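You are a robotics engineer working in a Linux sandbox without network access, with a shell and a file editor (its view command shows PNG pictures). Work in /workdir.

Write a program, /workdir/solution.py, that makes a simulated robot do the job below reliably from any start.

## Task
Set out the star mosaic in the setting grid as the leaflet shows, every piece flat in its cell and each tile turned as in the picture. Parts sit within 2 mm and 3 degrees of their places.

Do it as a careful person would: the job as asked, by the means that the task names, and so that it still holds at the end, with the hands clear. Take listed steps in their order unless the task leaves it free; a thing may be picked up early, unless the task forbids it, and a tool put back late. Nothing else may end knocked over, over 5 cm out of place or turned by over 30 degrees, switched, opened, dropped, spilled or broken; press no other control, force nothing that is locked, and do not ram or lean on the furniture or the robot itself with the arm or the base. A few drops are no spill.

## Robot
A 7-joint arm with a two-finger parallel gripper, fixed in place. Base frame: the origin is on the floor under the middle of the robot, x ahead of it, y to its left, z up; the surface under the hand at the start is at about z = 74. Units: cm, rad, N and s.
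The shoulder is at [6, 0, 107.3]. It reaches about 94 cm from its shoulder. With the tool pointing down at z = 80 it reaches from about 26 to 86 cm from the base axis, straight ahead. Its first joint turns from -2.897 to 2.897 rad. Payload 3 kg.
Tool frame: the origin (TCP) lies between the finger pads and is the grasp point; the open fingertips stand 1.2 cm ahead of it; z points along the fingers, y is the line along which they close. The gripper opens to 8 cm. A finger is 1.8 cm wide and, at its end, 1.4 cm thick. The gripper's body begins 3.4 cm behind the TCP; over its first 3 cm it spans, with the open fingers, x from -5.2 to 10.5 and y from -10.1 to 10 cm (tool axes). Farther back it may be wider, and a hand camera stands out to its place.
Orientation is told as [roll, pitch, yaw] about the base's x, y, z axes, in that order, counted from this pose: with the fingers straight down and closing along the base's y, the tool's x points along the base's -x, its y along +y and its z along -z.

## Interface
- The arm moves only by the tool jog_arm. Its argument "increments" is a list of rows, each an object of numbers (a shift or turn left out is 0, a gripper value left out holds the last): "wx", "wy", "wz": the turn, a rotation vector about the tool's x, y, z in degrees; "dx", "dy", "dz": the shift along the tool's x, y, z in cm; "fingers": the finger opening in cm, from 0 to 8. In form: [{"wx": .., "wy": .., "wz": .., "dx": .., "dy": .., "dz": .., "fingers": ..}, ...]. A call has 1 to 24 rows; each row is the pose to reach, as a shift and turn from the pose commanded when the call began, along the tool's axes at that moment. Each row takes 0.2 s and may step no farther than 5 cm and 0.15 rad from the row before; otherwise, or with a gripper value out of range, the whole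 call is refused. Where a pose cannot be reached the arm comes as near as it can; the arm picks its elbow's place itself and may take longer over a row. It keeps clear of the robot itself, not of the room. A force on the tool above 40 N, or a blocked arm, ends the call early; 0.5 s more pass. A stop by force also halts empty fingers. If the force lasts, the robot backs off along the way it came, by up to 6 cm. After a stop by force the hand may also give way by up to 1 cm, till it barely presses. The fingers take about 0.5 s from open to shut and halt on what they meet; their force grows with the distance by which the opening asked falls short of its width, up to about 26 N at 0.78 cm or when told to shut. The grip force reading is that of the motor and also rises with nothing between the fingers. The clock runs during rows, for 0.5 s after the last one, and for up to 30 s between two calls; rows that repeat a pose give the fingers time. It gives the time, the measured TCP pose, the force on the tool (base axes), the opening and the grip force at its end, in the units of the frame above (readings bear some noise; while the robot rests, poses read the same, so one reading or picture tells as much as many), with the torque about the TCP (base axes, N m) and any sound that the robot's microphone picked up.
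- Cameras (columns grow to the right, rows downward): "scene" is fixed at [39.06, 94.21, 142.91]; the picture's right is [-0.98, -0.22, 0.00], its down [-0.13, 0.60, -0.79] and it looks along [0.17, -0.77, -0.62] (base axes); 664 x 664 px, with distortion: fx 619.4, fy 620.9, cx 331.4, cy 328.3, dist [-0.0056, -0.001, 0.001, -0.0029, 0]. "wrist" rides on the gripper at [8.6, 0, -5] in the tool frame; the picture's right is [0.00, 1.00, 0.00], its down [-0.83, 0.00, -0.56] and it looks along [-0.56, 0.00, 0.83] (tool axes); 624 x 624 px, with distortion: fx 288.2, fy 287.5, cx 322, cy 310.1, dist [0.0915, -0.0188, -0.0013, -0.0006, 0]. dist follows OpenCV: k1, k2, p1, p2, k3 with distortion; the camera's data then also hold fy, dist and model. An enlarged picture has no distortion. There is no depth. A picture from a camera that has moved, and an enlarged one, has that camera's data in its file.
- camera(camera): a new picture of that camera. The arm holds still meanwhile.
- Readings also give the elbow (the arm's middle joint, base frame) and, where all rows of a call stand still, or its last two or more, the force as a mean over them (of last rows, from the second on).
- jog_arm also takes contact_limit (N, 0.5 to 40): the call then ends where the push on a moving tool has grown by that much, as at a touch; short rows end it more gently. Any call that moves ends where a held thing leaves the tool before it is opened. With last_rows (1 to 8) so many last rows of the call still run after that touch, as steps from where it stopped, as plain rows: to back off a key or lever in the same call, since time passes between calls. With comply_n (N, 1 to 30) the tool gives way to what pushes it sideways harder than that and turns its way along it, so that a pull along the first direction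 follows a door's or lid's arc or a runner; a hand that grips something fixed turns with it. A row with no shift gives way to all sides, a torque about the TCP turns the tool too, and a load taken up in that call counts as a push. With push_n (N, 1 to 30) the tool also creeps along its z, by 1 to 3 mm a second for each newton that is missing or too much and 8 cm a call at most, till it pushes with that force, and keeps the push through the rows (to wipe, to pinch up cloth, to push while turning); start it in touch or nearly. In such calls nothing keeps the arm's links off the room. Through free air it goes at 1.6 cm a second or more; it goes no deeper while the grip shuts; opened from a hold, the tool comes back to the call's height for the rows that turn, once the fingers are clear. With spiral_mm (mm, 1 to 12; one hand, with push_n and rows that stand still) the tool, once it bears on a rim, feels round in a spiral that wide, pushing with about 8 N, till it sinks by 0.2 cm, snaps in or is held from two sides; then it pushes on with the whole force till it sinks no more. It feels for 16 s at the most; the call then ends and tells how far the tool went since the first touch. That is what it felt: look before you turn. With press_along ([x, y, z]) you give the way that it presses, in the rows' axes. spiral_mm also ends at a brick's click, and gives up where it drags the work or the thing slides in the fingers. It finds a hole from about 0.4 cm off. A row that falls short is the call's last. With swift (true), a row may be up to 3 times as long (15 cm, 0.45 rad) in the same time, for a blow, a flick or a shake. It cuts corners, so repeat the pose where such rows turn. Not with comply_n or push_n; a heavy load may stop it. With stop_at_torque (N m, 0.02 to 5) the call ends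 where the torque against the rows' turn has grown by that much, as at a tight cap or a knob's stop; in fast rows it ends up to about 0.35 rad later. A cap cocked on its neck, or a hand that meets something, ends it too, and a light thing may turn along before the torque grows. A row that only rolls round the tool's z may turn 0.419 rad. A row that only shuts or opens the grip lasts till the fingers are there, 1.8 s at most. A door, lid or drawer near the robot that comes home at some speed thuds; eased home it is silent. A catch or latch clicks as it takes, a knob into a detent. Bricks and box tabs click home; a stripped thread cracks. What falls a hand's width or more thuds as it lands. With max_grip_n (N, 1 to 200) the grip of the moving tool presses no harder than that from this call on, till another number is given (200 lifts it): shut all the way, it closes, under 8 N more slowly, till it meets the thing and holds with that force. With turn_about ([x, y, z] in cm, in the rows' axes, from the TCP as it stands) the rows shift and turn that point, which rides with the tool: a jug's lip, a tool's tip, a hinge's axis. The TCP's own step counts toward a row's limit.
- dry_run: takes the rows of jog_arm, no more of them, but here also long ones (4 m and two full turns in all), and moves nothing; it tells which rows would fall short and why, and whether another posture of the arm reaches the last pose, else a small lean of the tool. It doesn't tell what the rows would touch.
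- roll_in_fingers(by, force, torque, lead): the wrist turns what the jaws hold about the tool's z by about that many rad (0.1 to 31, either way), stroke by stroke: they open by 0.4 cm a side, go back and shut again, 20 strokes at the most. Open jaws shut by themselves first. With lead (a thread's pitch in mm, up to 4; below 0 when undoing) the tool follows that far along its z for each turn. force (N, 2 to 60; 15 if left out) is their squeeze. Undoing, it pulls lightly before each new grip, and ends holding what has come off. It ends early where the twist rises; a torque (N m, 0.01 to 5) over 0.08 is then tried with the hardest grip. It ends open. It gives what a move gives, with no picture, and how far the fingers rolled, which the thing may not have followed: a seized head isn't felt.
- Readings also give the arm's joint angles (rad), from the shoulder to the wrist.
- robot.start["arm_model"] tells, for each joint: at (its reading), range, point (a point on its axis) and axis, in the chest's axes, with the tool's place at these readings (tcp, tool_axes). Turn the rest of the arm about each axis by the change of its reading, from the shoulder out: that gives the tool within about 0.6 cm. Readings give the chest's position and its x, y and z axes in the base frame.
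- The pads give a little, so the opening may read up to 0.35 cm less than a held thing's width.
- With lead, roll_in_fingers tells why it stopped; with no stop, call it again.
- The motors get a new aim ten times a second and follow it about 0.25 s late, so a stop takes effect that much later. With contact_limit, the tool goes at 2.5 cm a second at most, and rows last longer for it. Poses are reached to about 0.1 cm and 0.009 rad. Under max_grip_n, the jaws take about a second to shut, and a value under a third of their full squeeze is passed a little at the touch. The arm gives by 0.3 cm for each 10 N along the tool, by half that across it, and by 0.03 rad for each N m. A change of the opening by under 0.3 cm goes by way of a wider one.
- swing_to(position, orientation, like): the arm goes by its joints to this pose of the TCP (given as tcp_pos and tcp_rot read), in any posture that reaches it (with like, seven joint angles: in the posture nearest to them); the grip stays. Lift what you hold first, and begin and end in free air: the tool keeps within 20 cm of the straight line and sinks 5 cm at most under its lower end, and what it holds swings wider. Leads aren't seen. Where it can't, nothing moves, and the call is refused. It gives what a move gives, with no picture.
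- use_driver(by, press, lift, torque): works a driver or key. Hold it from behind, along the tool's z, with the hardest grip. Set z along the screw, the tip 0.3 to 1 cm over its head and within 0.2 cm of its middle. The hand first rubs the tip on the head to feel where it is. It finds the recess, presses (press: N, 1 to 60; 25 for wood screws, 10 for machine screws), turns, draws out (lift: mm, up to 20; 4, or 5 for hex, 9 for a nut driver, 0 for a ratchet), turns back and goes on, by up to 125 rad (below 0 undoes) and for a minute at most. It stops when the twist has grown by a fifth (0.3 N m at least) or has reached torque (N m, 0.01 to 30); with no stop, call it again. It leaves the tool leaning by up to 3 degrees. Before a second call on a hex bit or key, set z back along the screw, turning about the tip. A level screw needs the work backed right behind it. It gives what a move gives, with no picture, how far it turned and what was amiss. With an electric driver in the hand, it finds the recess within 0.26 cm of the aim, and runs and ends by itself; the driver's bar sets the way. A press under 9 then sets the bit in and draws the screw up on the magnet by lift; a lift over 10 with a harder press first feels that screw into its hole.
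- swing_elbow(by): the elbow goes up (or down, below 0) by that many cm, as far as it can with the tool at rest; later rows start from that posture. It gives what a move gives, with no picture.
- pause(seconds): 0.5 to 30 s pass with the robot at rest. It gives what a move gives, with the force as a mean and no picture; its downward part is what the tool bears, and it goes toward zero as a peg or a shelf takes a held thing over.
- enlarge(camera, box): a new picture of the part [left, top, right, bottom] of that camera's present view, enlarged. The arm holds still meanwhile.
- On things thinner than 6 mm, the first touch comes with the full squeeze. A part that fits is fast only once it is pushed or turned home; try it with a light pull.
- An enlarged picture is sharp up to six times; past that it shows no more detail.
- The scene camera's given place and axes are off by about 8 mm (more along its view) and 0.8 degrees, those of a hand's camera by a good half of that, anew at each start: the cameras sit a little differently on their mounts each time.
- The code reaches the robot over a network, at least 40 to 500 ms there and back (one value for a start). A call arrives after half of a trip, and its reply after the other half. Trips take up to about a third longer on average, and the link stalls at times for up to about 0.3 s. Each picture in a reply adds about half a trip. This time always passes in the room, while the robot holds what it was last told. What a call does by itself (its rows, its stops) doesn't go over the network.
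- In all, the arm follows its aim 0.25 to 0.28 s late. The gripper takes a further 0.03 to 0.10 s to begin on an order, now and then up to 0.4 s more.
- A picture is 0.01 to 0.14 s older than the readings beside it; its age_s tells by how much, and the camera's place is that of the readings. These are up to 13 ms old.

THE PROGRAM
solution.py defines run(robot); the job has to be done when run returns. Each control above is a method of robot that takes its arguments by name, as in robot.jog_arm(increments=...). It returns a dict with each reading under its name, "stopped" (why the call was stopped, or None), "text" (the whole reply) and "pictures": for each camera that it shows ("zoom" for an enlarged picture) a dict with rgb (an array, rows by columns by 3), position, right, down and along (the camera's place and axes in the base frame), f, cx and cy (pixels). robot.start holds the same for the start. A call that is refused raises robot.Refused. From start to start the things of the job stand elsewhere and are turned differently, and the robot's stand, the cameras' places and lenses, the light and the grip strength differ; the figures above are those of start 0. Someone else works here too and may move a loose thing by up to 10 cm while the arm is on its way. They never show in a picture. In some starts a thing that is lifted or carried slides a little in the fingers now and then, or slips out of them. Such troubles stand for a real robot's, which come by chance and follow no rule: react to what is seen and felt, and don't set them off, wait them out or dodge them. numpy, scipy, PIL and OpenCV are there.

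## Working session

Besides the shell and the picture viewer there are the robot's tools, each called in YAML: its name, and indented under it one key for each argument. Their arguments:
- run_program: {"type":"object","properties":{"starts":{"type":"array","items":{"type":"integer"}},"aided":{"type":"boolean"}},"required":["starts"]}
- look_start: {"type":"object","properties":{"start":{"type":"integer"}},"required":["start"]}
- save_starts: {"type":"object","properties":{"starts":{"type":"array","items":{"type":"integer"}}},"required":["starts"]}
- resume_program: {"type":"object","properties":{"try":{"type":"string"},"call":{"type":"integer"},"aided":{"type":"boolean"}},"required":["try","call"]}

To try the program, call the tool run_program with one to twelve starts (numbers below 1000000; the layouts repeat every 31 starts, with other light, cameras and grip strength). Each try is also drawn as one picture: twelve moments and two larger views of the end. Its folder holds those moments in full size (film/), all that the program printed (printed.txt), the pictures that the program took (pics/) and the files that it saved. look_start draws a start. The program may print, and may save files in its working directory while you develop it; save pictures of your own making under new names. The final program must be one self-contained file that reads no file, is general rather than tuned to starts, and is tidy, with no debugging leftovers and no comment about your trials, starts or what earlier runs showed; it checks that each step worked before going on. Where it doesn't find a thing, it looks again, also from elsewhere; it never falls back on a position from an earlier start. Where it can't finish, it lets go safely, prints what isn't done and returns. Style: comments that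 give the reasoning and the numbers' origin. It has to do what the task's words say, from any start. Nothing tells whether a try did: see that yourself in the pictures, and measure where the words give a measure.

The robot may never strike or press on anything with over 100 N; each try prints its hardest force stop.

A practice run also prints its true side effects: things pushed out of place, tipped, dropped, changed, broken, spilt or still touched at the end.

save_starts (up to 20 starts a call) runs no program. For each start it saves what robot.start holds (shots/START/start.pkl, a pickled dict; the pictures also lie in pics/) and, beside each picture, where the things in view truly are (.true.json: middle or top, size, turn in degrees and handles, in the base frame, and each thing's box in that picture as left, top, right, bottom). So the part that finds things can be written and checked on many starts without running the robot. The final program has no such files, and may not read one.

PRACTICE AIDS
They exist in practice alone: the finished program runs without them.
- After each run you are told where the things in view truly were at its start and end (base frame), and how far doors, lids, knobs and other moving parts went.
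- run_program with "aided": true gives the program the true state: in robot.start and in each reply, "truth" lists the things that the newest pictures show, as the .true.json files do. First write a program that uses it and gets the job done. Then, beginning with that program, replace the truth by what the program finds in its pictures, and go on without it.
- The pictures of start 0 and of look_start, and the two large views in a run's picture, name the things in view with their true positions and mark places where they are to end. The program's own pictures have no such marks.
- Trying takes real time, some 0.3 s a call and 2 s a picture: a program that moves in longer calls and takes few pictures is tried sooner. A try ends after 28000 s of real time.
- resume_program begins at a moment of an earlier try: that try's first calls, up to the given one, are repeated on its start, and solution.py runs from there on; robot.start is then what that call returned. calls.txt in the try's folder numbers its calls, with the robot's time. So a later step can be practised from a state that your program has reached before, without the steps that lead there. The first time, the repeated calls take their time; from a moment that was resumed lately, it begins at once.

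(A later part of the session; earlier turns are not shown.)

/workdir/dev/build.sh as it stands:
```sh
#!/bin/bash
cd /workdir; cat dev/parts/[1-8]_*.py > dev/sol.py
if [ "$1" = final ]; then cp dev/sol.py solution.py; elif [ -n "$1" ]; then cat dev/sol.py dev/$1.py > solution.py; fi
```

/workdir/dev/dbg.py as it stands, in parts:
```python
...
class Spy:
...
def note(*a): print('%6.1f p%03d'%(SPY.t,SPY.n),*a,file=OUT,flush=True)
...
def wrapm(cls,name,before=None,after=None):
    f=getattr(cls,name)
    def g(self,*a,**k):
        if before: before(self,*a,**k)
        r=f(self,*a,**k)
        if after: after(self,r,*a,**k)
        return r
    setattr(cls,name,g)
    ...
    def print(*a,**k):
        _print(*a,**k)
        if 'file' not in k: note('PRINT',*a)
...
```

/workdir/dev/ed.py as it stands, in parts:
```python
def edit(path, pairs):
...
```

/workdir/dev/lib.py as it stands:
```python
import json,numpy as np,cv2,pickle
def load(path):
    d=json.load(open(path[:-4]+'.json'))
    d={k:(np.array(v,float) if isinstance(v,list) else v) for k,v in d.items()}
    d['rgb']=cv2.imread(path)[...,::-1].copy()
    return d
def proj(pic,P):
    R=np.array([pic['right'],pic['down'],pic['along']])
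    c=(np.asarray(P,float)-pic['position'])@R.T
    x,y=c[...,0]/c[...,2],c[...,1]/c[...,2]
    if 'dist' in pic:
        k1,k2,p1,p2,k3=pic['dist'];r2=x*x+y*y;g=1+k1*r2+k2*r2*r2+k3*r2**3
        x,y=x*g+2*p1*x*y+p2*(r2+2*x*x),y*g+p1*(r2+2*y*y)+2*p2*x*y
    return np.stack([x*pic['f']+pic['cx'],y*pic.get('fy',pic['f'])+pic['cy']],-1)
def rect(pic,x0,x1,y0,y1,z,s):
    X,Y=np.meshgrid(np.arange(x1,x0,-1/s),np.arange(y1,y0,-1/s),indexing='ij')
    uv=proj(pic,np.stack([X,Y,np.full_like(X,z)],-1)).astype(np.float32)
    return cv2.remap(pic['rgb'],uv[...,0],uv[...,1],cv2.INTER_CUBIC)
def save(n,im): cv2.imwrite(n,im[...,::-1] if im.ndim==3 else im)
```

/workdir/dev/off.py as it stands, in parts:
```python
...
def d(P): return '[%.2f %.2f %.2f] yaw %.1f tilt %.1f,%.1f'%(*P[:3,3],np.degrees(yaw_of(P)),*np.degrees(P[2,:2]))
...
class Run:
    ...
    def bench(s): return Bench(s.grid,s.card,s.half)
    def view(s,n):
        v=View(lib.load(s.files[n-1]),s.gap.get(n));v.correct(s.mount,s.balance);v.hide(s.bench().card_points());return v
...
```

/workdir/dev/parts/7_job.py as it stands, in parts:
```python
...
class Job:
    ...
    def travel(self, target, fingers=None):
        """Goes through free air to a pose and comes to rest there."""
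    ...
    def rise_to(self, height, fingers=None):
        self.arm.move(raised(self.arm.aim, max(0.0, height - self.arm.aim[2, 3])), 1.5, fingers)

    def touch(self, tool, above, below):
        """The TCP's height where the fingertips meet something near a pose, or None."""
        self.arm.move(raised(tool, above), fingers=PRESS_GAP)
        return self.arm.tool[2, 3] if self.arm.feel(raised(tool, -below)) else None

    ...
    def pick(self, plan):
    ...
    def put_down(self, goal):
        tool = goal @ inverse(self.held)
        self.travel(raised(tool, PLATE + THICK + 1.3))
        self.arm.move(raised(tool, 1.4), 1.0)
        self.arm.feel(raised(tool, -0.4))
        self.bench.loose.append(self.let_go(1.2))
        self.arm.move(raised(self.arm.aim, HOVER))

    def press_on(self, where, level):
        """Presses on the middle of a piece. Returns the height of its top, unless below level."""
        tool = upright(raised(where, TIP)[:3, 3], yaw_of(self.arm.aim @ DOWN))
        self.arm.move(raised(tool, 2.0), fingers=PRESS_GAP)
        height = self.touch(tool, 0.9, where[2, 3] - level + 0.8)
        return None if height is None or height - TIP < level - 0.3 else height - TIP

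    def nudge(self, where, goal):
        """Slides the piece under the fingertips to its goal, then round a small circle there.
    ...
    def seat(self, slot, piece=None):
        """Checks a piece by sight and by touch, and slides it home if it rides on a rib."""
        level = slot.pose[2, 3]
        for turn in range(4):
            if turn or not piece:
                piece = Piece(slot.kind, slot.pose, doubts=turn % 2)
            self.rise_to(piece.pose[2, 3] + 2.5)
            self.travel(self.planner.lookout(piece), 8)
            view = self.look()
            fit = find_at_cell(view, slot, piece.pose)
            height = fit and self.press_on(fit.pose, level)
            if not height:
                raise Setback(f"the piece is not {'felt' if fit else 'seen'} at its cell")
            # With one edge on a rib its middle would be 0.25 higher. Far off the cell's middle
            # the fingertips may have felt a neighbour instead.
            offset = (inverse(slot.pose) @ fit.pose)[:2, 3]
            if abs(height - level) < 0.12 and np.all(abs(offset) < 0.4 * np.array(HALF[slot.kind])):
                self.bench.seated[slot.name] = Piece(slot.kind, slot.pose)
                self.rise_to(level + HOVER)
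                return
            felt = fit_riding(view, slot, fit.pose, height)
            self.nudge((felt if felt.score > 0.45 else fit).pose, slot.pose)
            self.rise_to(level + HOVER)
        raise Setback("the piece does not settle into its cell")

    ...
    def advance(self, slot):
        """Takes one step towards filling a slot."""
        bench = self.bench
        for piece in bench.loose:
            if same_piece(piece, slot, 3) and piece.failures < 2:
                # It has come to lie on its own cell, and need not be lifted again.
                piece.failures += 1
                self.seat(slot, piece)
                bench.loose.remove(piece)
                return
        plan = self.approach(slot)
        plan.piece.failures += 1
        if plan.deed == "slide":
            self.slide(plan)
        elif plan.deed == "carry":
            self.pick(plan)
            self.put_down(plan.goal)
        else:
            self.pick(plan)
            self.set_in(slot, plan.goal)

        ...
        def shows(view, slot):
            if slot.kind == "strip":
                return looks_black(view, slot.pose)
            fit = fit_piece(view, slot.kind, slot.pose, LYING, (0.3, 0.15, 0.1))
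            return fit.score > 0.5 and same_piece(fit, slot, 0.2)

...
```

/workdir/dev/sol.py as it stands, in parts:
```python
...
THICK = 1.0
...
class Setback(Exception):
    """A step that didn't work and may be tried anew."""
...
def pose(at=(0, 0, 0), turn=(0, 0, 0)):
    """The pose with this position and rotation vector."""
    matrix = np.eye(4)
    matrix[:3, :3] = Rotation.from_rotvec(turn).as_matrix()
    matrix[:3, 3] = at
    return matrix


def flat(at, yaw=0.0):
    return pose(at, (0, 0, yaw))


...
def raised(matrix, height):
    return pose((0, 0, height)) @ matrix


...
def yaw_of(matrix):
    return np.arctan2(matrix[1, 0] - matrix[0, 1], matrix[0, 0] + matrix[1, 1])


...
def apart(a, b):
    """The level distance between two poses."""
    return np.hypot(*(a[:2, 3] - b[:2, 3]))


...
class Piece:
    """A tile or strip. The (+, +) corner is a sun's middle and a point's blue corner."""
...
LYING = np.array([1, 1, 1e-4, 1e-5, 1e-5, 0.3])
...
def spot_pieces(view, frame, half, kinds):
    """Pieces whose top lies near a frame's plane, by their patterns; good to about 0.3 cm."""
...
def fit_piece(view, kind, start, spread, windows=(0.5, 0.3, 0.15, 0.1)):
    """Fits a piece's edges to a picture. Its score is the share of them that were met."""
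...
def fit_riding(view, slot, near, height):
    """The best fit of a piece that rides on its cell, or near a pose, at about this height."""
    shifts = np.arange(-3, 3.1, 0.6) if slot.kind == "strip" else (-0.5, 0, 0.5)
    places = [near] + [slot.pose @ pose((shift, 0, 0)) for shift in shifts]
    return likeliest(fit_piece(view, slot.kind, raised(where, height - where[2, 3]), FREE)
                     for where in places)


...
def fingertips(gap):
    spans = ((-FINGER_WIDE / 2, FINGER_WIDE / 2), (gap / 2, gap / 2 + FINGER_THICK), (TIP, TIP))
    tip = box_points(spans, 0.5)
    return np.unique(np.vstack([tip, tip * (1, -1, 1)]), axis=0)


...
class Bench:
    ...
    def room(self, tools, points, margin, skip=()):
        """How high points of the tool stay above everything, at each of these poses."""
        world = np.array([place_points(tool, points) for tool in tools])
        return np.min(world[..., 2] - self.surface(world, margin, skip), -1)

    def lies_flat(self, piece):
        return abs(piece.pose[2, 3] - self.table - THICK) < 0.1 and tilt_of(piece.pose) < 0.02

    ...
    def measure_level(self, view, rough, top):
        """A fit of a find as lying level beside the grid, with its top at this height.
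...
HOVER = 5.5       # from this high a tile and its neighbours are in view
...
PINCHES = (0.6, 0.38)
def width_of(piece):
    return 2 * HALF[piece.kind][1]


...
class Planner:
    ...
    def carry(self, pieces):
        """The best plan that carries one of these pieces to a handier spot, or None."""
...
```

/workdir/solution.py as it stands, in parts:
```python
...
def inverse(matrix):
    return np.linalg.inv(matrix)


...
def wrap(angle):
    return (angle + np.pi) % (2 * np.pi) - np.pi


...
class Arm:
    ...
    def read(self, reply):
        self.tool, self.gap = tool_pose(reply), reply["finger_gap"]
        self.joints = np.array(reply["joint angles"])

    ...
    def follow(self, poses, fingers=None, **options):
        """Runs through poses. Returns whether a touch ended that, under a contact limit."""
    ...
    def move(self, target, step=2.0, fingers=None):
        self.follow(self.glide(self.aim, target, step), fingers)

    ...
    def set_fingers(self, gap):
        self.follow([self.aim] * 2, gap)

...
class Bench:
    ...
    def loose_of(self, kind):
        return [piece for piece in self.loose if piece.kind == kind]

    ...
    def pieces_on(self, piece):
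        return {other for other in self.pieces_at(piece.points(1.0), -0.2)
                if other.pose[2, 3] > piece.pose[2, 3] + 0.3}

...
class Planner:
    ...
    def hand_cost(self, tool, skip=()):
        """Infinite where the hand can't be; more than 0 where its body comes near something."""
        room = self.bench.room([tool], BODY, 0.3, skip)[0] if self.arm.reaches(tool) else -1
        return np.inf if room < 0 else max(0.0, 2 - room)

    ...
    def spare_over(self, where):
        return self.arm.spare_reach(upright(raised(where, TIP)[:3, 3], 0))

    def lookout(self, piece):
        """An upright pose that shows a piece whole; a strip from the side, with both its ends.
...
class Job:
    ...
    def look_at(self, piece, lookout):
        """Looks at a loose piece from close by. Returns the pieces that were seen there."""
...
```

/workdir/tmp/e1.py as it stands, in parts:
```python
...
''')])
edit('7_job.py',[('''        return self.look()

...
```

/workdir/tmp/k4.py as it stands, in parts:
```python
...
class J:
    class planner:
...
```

View /workdir/tmp/a.png

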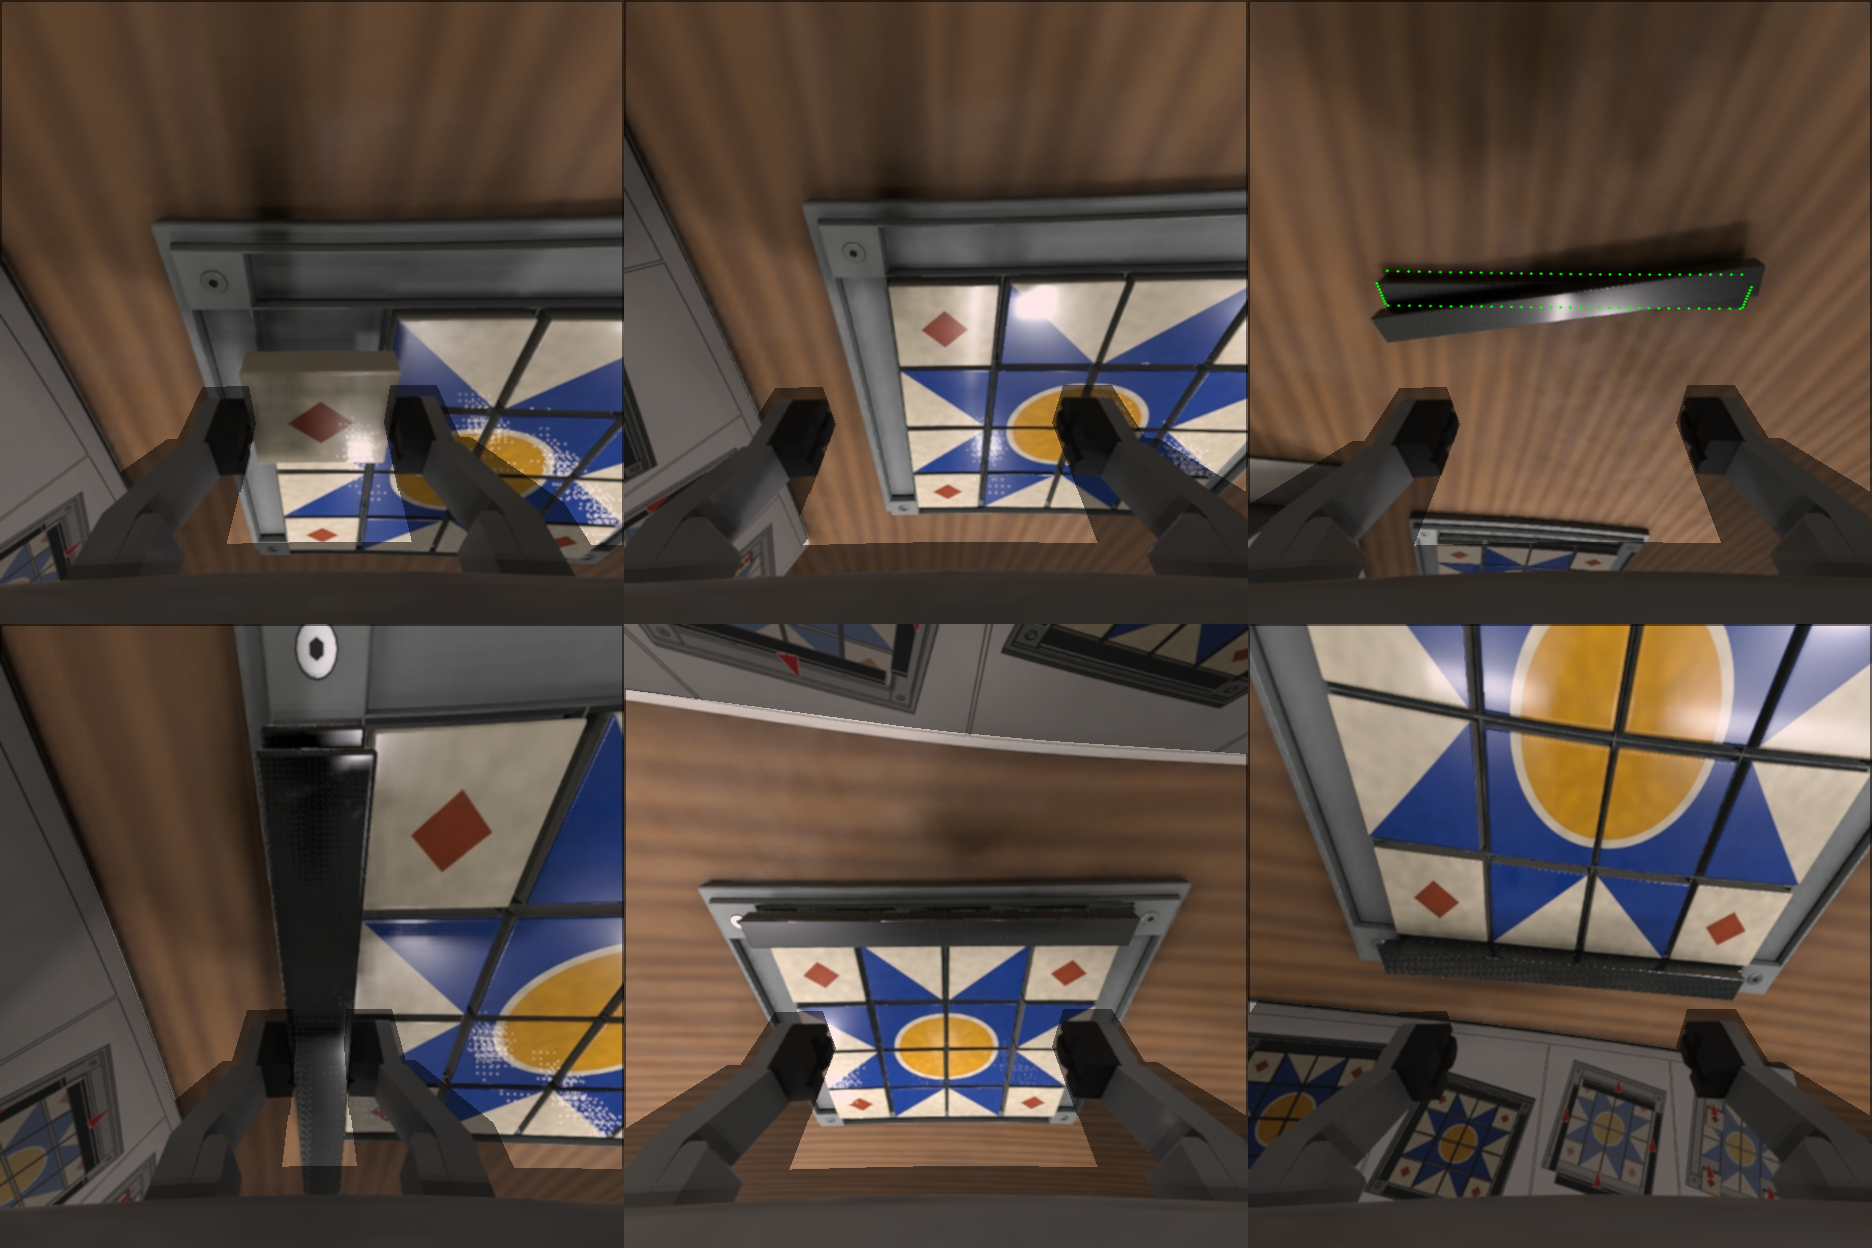

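```bash
cd /workdir; cat > tmp/k11.py <<'E'
import sys;sys.path.insert(0,'/workdir/dev')
from off import *
for name,n in (('020_start72',88),('020_start74',91)):
    r=Run(name);v=r.view(n)
    e=[e for e in r.log if e[0]=='scan' and e[1]==n][0]
    b=r.bench();c=e[2][0]
    frame=flat((*c[:2],b.table+THICK),yaw_of(b.grid))
    print(name,'truth',[d(p.pose) for p in r.truth[n] if p.kind=='strip'])
    fs=spot_pieces(v,frame,16,['strip'])
    for f in fs:
        print(' find %.2f'%f.score,d(f.pose))
        for top in (1,2):
            m=b.measure_level(v,f,b.table+top);print('    level',top,'%.2f'%m.score,d(m.pose))
    for p in r.truth[n]:
        if p.kind=='strip' and apart(p.pose,frame)<5:
            m=fit_piece(v,'strip',p.pose,LYING);print(' from truth %.2f'%m.score,d(m.pose))
E
python tmp/k11.py; grep -n "FAULT" -A12 runs/020_start7[367]/trace.txt | grep -A10 "strip', 'strip" | cut -c1-220 | head -50
```

```text
020_start72 truth ['[69.50 55.30 75.00] yaw -166.0 tilt 0.0,0.0', '[79.70 10.00 75.80] yaw 90.0 tilt 0.0,0.0', '[59.90 -26.90 75.00] yaw -178.0 tilt 0.0,0.0']
 find 0.85 [60.48 -27.27 75.03] yaw 10.0 tilt 0.0,0.0
    level 1 0.15 [60.59 -27.26 75.03] yaw 10.0 tilt 0.0,-0.0
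    level 2 0.64 [60.42 -26.77 76.03] yaw 10.4 tilt -0.0,-0.0
 from truth 0.60 [59.87 -27.06 75.00] yaw -177.9 tilt -0.0,-0.0
020_start74 truth ['[60.40 52.40 75.00] yaw -174.0 tilt 0.0,0.0', '[75.10 46.50 75.00] yaw -179.0 tilt 0.0,0.0', '[70.40 -33.30 76.00] yaw -161.0 tilt 0.0,0.0']
 find 0.59 [70.26 -32.95 75.04] yaw 17.5 tilt 0.0,0.0
    level 1 0.00 [70.19 -32.96 75.04] yaw 17.6 tilt -0.0,-0.0
    level 2 0.54 [70.32 -33.47 76.04] yaw 17.8 tilt 0.0,0.0
 from truth 0.70 [70.37 -33.16 76.00] yaw -160.6 tilt 0.0,0.0
runs/020_start73/trace.txt:192: 847.5 p072 FAULT ('strip', 'strip', 0.3, 0.2, 25, False)
runs/020_start73/trace.txt-193- 854.0 p073 scan 10 st1.00@70,-34,75.0
runs/020_start73/trace.txt-194- 868.8 p073 picked gap 1.71 held [-0.02 -0.00 -0.62] yaw -180.0 tilt 0.0,-0.0
runs/020_start73/trace.txt-195- 876.6 p073 PRINT step 5, diamond 1: injected slip
runs/020_start73/trace.txt-196- 876.6 p073 RECOVER
runs/020_start73/trace.txt-197- 881.1 p074 scan 10 di0.96@73,-10,75.0 st0.92@58,-11,76.0 st0.83@58,-11,75.0
runs/020_start73/trace.txt-198- 889.2 p075 scan 9 di1.00@58,29,75.0
runs/020_start73/trace.txt-199- 894.9 p076 scan 9 di0.97@49,21,75.0 di0.86@58,29,75.0
runs/020_start73/trace.txt-200- 894.9 p076 plan set diamond 0.97 [49.02 20.78 75.04] yaw 53.5 tilt 0.0,-0.0 | grasp [49.02 20.78 75.64] yaw 53.5 tilt 0.0,-0.0 gap 6.0 
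runs/020_start73/trace.txt-201- 894.9 p076        TRUE err [ 0.02 -0.02  0.04] yaw -37.0 tilt 0
runs/020_start73/trace.txt-202- 903.4 p076 picked gap 4.7 held [-0.03 0.00 -0.63] yaw 0.0 tilt 0.0,0.0
--
runs/020_start76/trace.txt:175: 722.4 p055 FAULT ('strip', 'strip', 0.3, 0.2, 25, False)
runs/020_start76/trace.txt-176- 728.5 p056 scan 8 st0.99@58,53,75.0 st0.96@70,46,75.0
runs/020_start76/trace.txt-177- 744.8 p056 picked gap 1.75 held [-3.06 0.00 -0.56] yaw -180.0 tilt 0.0,-0.0
runs/020_start76/trace.txt-178- 751.3 p056 PRINT step 5, diamond 1: injected slip
runs/020_start76/trace.txt-179- 751.3 p056 RECOVER
runs/020_start76/trace.txt-180- 761.8 p057 scan 8 st0.91@58,53,75.0 st0.79@58,53,76.0
runs/020_start76/trace.txt-181- 768.1 p058 scan 8 di0.99@66,31,75.0
runs/020_start76/trace.txt-182- 768.1 p058 plan set diamond 0.99 [65.96 31.05 75.03] yaw 12.2 tilt 0.0,0.0 | grasp [65.96 31.05 75.63] yaw 12.2 tilt 0.0,0.0 gap 6.0 
runs/020_start76/trace.txt-183- 768.1 p058        TRUE err [12.06 -2.85  0.03] yaw 0.0 tilt 0
runs/020_start76/trace.txt-184- 776.8 p058 picked gap 4.7 held [-0.03 0.00 -0.53] yaw 0.0 tilt 0.0,-0.0
runs/020_start76/trace.txt-185- 779.9 p059 held [-0.03 -0.01 -0.53] yaw -0.1 tilt 0.0,-0.0 fits 0.89 0.89 1
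--
runs/020_start77/trace.txt:211: 891.5 p080 FAULT ('strip', 'strip', 0.3, 0.2, 25, False)
runs/020_start77/trace.txt-212- 902.0 p081 scan 8 st1.00@66,52,75.0 st0.90@69,44,75.0
runs/020_start77/trace.txt-213- 916.5 p081 picked gap 1.74 held [0.02 0.00 -0.58] yaw 0.0 tilt -0.0,0.0
runs/020_start77/trace.txt-214- 929.6 p081 PRINT step 5, diamond 1: injected slip
runs/020_start77/trace.txt-215- 929.6 p081 RECOVER
runs/020_start77/trace.txt-216- 934.6 p082 scan 8 st0.96@53,-14,76.0 st0.92@53,-14,75.0
runs/020_start77/trace.txt-217- 941.3 p083 scan 8 di0.95@75,-8,75.0
runs/020_start77/trace.txt-218- 941.3 p083 plan set diamond 0.95 [75.18 -8.13 75.02] yaw 78.1 tilt 0.0,-0.0 | grasp [75.18 -8.13 75.62] yaw -11.9 tilt 0.0,0.0 gap 6.0 
runs/020_start77/trace.txt-219- 941.3 p083        TRUE err [-0.02 -0.03  0.02] yaw -102.0 tilt 0
runs/020_start77/trace.txt-220- 949.9 p083 picked gap 4.74 held [0.03 0.00 -0.57] yaw 90.0 tilt 0.0,0.0
runs/020_start77/trace.txt-221- 954.2 p084 held [0.05 -0.02 -0.57] yaw 89.9 tilt 0.0,-0.0 fits 0.87 0.87 1
```

```bash
cd /workdir; cat dev/dbg.py | head -120; grep -h -i "proud" runs/01[4-9]*/trace.txt | head -3
```

```text
# ---- debug wrapper
import pickle, time, traceback
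LOG=[];CAP=2200
class Spy:
    def __init__(s,r): s.r=r; s.start=r.start; s.Refused=r.Refused; s.t=0; s.truth=[]; s.n=0
    def __getattr__(s,name):
        f=getattr(s.r,name)
        def call(**k):
            if s.t>CAP: raise RuntimeError('time cap')
            r=f(**k); s.t=r.get('time',s.t)
            if r.get('truth') is not None and name=='camera': s.truth=r['truth']
            if name=='camera': s.n+=1
            LOG.append(('call',name,k,{a:b for a,b in r.items() if a!='pictures'}))
            return r
        return call
OUT=open('trace.txt','w')
def note(*a): print('%6.1f p%03d'%(SPY.t,SPY.n),*a,file=OUT,flush=True)
def d(P): return '[%.2f %.2f %.2f] yaw %.1f tilt %.1f,%.1f'%(*P[:3,3],np.degrees(yaw_of(P)),*np.degrees(P[2,:2]))
def wrapm(cls,name,before=None,after=None):
    f=getattr(cls,name)
    def g(self,*a,**k):
        if before: before(self,*a,**k)
        r=f(self,*a,**k)
        if after: after(self,r,*a,**k)
        return r
    setattr(cls,name,g)
wrapm(Job,'set_up',after=lambda j,r:(note('mount',j.mount[:3,3].round(3),turn_of(j.mount).round(4),'grid',d(j.bench.grid),'card',d(j.bench.card),round(j.bench.card_half,1),'loose',len(j.bench.loose)),LOG.append(('setup',j.mount,j.balance,j.bench.grid,j.bench.card,j.bench.card_half)),[note('   ',p.kind,'%.2f'%p.score,d(p.pose)) for p in j.bench.loose]))
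wrapm(Job,'fill',before=lambda j,s:note('=====',s.name))
wrapm(Job,'approach',after=lambda j,r,s:note('plan',r.deed,r.piece.kind,'%.2f'%r.piece.score,d(r.piece.pose),'| grasp',d(r.tool@DOWN),'gap %.1f'%r.gap,'' if r.deed=='set' else '| goal '+d(r.goal)))
wrapm(Job,'pick',after=lambda j,r,p:(note('picked gap',j.arm.gap,'held',d(DOWN@j.held)),LOG.append(('pick',SPY.n,p.piece.kind,p.piece.pose,j.held))))
wrapm(Job,'check_grip',before=lambda j:LOG.append(('grip',SPY.n+1,j.carried.kind,j.held)),after=lambda j,r:note('held',d(DOWN@j.held),'fits',*['%.2f'%f.score for f in FITS[-19:] if f.n==SPY.n][:1],'%.2f'%max(f.score for f in FITS[-19:] if f.n==SPY.n),len([f for f in FITS[-19:] if f.n==SPY.n])))
FITS=[]
_fit=fit_piece
def fit_piece(*a,**k):
    f=_fit(*a,**k);f.n=SPY.n;FITS.append(f);return f
_cal=calibrate
def calibrate(*a,**k):
    r=_cal(*a,**k);note('cal',r[0][:3,3].round(3),turn_of(r[0]).round(4),d(r[1]),np.sort(r[2])[::-1].round(1)[:8],len(r[2]));return r
GOAL=[None]
wrapm(Job,'lower_into',before=lambda j,g:GOAL.__setitem__(0,(j,g)))
wrapm(Job,'let_go',before=lambda j,g:GOAL.__setitem__(0,None))
def felt(a,r,*x,**k):
    if GOAL[0] and GOAL[0][0].carried:
        j,g=GOAL[0];o=inverse(g)@a.tool@j.held
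        note('  down',r,d(o),'lag',(a.tool-a.aim)[:3,3].round(2));LOG.append(('down',r,j.carried.kind,o,(a.tool-a.aim)[:3,3]))
wrapm(Arm,'feel',after=felt)
wrapm(Arm,'unwind',before=lambda a,t:note('UNWIND',a.joints),after=lambda a,r,t:note('unwound',a.joints))
wrapm(Job,'survey',before=lambda j,k:k() or note('SURVEY'))
wrapm(Arm,'can_pass',after=lambda a,r,s:r or note('cannot pass',*[d(p@DOWN) for p in s[1::2]]))
wrapm(Job,'recover',before=lambda j:note('RECOVER'))
wrapm(Job,'doubtful_slots',after=lambda j,r:note('doubtful',[s.name for s in r]))
wrapm(Bench,'scan',after=lambda b,r,*a,**k:(note('scan',len(b.loose),' '.join('%s%.2f@%.0f,%.0f,%.1f'%(p.kind[:2],p.score,*p.pose[:3,3]) for p in r)),LOG.append(('scan',SPY.n,a[1:],[(p.kind,p.pose,p.score) for p in r]))))
wrapm(Job,'look',after=lambda j,r:LOG.append(('look',SPY.n,j.arm.gap)))
_work=Job.work
def work(self):
    try: _work(self)
    except (Setback,Trouble): raise
    except Exception: _print(traceback.format_exc()[-1200:]);raise
Job.work=work
_print=print
_run=run
def run(robot):
    global SPY,print
    SPY=Spy(robot)
    def print(*a,**k):
        _print(*a,**k)
        if 'file' not in k: note('PRINT',*a)
    t=time.process_time()
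    try: _run(SPY)
    except Exception: _print(traceback.format_exc()[-1200:])
    pickle.dump(LOG,open('log.pkl','wb'))
    _print('robot time',SPY.t,'cpu %.0f'%(time.process_time()-t),'pics',SPY.n)
def truly(p):
    th=SPY.truth['things'] if isinstance(SPY.truth,dict) else SPY.truth
    th=[t for t in th or [] if p.kind in t['name']]
    if not th: return ''
    t=min(th,key=lambda t:np.hypot(*(p.pose[:2,3]-t['centre'][:2])))
    return 'TRUE err %s yaw %s tilt %s'%((p.pose[:3,3]-t['centre']-(0,0,.5)).round(2),t['yaw'],t.get('tilt',0))
wrapm(Job,'approach',after=lambda j,r,s:note('      ',truly(r.piece)))

_fac=find_at_cell
def find_at_cell(v,s,near):
    r=_fac(v,s,near);LOG.append(('inspect',SPY.n,s.kind,near))
    if r: note('inspect %.2f'%r.score,d(inverse(s.pose)@r.pose));note('      ',truly(r))
    return r
wrapm(Job,'press_on',after=lambda j,r,w,l:(note('proud',None if r is None else '%.3f'%(r-l)),LOG.append(('proud',None if r is None else r-l))))
wrapm(Job,'nudge',before=lambda j,w,g:note('NUDGE from',d(inverse(g)@w)))
 150.9 p018 proud 0.005
 216.3 p023 proud 0.005
 273.8 p027 proud 0.005
```

```bash
cd /workdir; python - <<'E'
import glob,re
weak=0;tot=0
for f in sorted(glob.glob('runs/01[2-9]*/trace.txt')):
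    seq=[];slot=None
    for l in list(open(f))+['0 p =====']:
        w=l.split()
        if '=====' in l:
            if any(x=='None' or (x not in('S',) and abs(float(x))>0.6) for x in seq): print(f.split('/')[1],slot,seq)
            seq=[];slot=' '.join(w[3:])
        elif len(w)>3 and w[2]=='proud': seq.append(w[3])
        elif 'RECOVER' in l: seq.append('S')
        elif len(w)>5 and w[2]=='plan' and w[4]=='strip' and w[3]!='slide':
            tot+=1;weak+=float(w[5])<0.8
print(weak,tot)
E
```

```text
014_start36 step 6, strip 4 ['S', '-0.061', '0.725', '-0.373', '-0.298', 'S', '-0.215', '-0.005']
014_start40 step 6, strip 4 ['S', 'S', 'S', 'S', 'S', 'None', 'S', 'S', 'S', '-0.117', '-0.035']
016_start48 step 6, strip 3 ['S', 'None', 'S', 'S', 'None', 'S', 'S', 'S', 'S', 'S', '0.005']
017_start50 step 6, strip 2 ['None', 'S', 'None', 'S', '-0.030']
017_start71 step 6, strip 1 ['S', 'None', 'S', '-0.040']
017_start71 step 6, strip 3 ['S', 'None', 'S', '0.290', '-0.030']
49 206
```

```bash
cd /workdir; cp -r dev/parts dev/parts_v6; python - <<'E'
import sys;sys.path.insert(0,'/workdir/dev')
from ed import edit
edit('7_job.py',[
('''    def press_on(self, where, level):
''','''    def is_covered(self, plan):
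        """Feels above a strip that shows poorly: a second one lying along it hardly shows."""
        piece, upper = plan.piece, raised(plan.tool, PINCHES[0] + THICK)
        unsure = piece.kind == "strip" and piece.score < 0.8 and self.bench.lies_flat(piece)
        return unsure and self.touch(upper, 0.9, 0.4) is not None

    def lift_off(self, piece):
        """Carries away a piece that has been felt, but not seen, on top of another."""
        self.rise_to(piece.pose[2, 3] + HOVER)
        plan = self.planner.carry([piece])
        if not plan:
            raise Setback("a piece on top of another cannot be taken off")
        # Above its neighbours the fingers can open wide. As they shut they draw it straight.
        wide = width_of(piece) + 3.2
        if self.bench.room([plan.tool], fingertips(wide), 0.3)[0] > 0.04:
            plan = plan._replace(gap=wide)
        self.travel(raised(plan.tool, HOVER), plan.gap)
        self.bench.loose.append(piece)
        self.pick(plan)
        self.put_down(plan.goal)

    def press_on(self, where, level):
'''),
('''            felt = fit_riding(view, slot, fit.pose, height)
            self.nudge(''','''            if turn and height > level + 0.8 * THICK:
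                self.lift_off(Piece(slot.kind, raised(fit.pose, height - fit.pose[2, 3])))
                continue
            felt = fit_riding(view, slot, fit.pose, height)
            self.nudge('''),
('''        elif plan.deed == "carry":
''','''        elif self.is_covered(plan):
            self.lift_off(Piece(plan.piece.kind, raised(plan.piece.pose, THICK)))
        elif plan.deed == "carry":
'''),
])
E
cat >> dev/dbg.py <<'E'
wrapm(Job,'lift_off',before=lambda j,p:note('LIFT OFF',p.kind,d(p.pose)))
wrapm(Job,'is_covered',after=lambda j,r,p:p.piece.kind=='strip' and p.piece.score<0.8 and note('covered?',r))
E
grep -n "STACKS\|FAULT" runs/020_start7[24]/trace.txt | cut -c1-150; grep -n -B1 -A3 "strip', 'strip" runs/020_start7[24]/trace.txt | cut -c1-170
```

```text
runs/020_start72/trace.txt:38: 131.2 p014 FAULT ('diamond', 'point', 0.3, 0.2, 10, True)
runs/020_start72/trace.txt:110: 454.2 p036 FAULT ('strip', 'point', 0.5, 0.3, 0, False)
runs/020_start72/trace.txt:189: 865.0 p069 FAULT ('strip', 'strip', 0.3, 0.2, 25, False)
runs/020_start74/trace.txt:41: 145.0 p016 FAULT ('diamond', 'point', 0.3, 0.2, 10, True)
runs/020_start74/trace.txt:119: 481.3 p040 FAULT ('strip', 'point', 0.5, 0.3, 0, False)
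runs/020_start74/trace.txt:202: 916.5 p075 FAULT ('strip', 'strip', 0.3, 0.2, 25, False)
runs/020_start72/trace.txt-188- 865.0 p069 ===== step 5, diamond 1
runs/020_start72/trace.txt:189: 865.0 p069 FAULT ('strip', 'strip', 0.3, 0.2, 25, False)
runs/020_start72/trace.txt-190- 872.5 p070 scan 8 st0.90@70,-36,75.0
runs/020_start72/trace.txt-191- 887.9 p070 picked gap 1.71 held [-0.04 -0.00 -0.64] yaw -180.0 tilt -0.0,-0.0
runs/020_start72/trace.txt-192- 894.9 p070 PRINT step 5, diamond 1: injected slip
--
runs/020_start74/trace.txt-201- 916.5 p075 ===== step 5, diamond 1
runs/020_start74/trace.txt:202: 916.5 p075 FAULT ('strip', 'strip', 0.3, 0.2, 25, False)
runs/020_start74/trace.txt-203- 920.8 p076 scan 8 st1.00@61,-15,75.0
runs/020_start74/trace.txt-204- 936.3 p076 picked gap 1.72 held [-0.03 0.00 -0.63] yaw -180.0 tilt -0.0,-0.0
runs/020_start74/trace.txt-205- 943.7 p076 PRINT step 5, diamond 1: injected slip
```

```bash
cd /workdir; cat > dev/faults3.py <<'E'
_adv=Job.advance
STACKS={16:0,18:1}
_cov=Job.is_covered
BLIND=[False]
Job.is_covered=lambda j,p:not BLIND[0] and _cov(j,p)
def advance(self,slot):
    f=STACKS.pop(len(self.bench.seated),None)
    if f is None: return _adv(self,slot)
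    rng=np.random.default_rng(int(abs(self.mount[0,3])*1e5)+f)
    b,pl=self.bench,self.planner
    plan=pl.carry([p for p in b.loose_of('strip') if b.lies_flat(p)])
    if not plan: return
    self.look_at(plan.piece,pl.lookout(plan.piece))
    top=min(b.loose_of('strip'),key=lambda p:apart(p.pose,plan.piece.pose))
    c=[p for p in b.loose_of('strip') if p is not top and pl.spare_over(p.pose)>3 and not b.pieces_on(p) and b.lies_flat(p)]
    if not c: return note('no fault')
    u=min(c,key=lambda p:apart(p.pose,top.pose))
    self.look_at(u,pl.lookout(u))
    u=min(b.loose_of('strip'),key=lambda p:apart(p.pose,u.pose))
    top=min(b.loose_of('strip'),key=lambda p:apart(p.pose,top.pose))
    plan=pl.carry([top])
    if not plan or u is top: return note('no fault')
    BLIND[0]=f==1 and rng.random()<0.6
    a=(rng.uniform(-1,1)*(1.5 if BLIND[0] else 5),rng.uniform(-.3,.3),0);t=rng.uniform(-10,10)
    gs=[u.pose@flat(a,np.radians(t)+k*np.pi) for k in (0,1)]
    gs=[g for g in gs if pl.hand_cost(raised(g,2.5)@inverse(top.pose)@plan.tool)<np.inf]
    if not gs: return note('no fault')
    g=min(gs,key=lambda g:abs(wrap(yaw_of(g)-yaw_of(top.pose))))
    note('FAULT',np.round(a,1),round(t),BLIND)
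    self.travel(raised(plan.tool,HOVER),plan.gap);self.pick(plan)
    self.travel(raised(g,THICK+1.5)@inverse(self.held))
    self.arm.move(raised(g,THICK+0.4)@inverse(self.held))
    self.arm.set_fingers(width_of(self.carried)+1.0);self.arm.follow([self.arm.aim]*2);self.arm.move(raised(self.arm.aim,1.5),fingers=0.2)
    raise Setback('injected slip')
Job.advance=advance
E
dev/build.sh dbg; cat dev/faults3.py >> solution.py; python -c "import ast;ast.parse(open('solution.py').read())"
```

```text
(no output)
```

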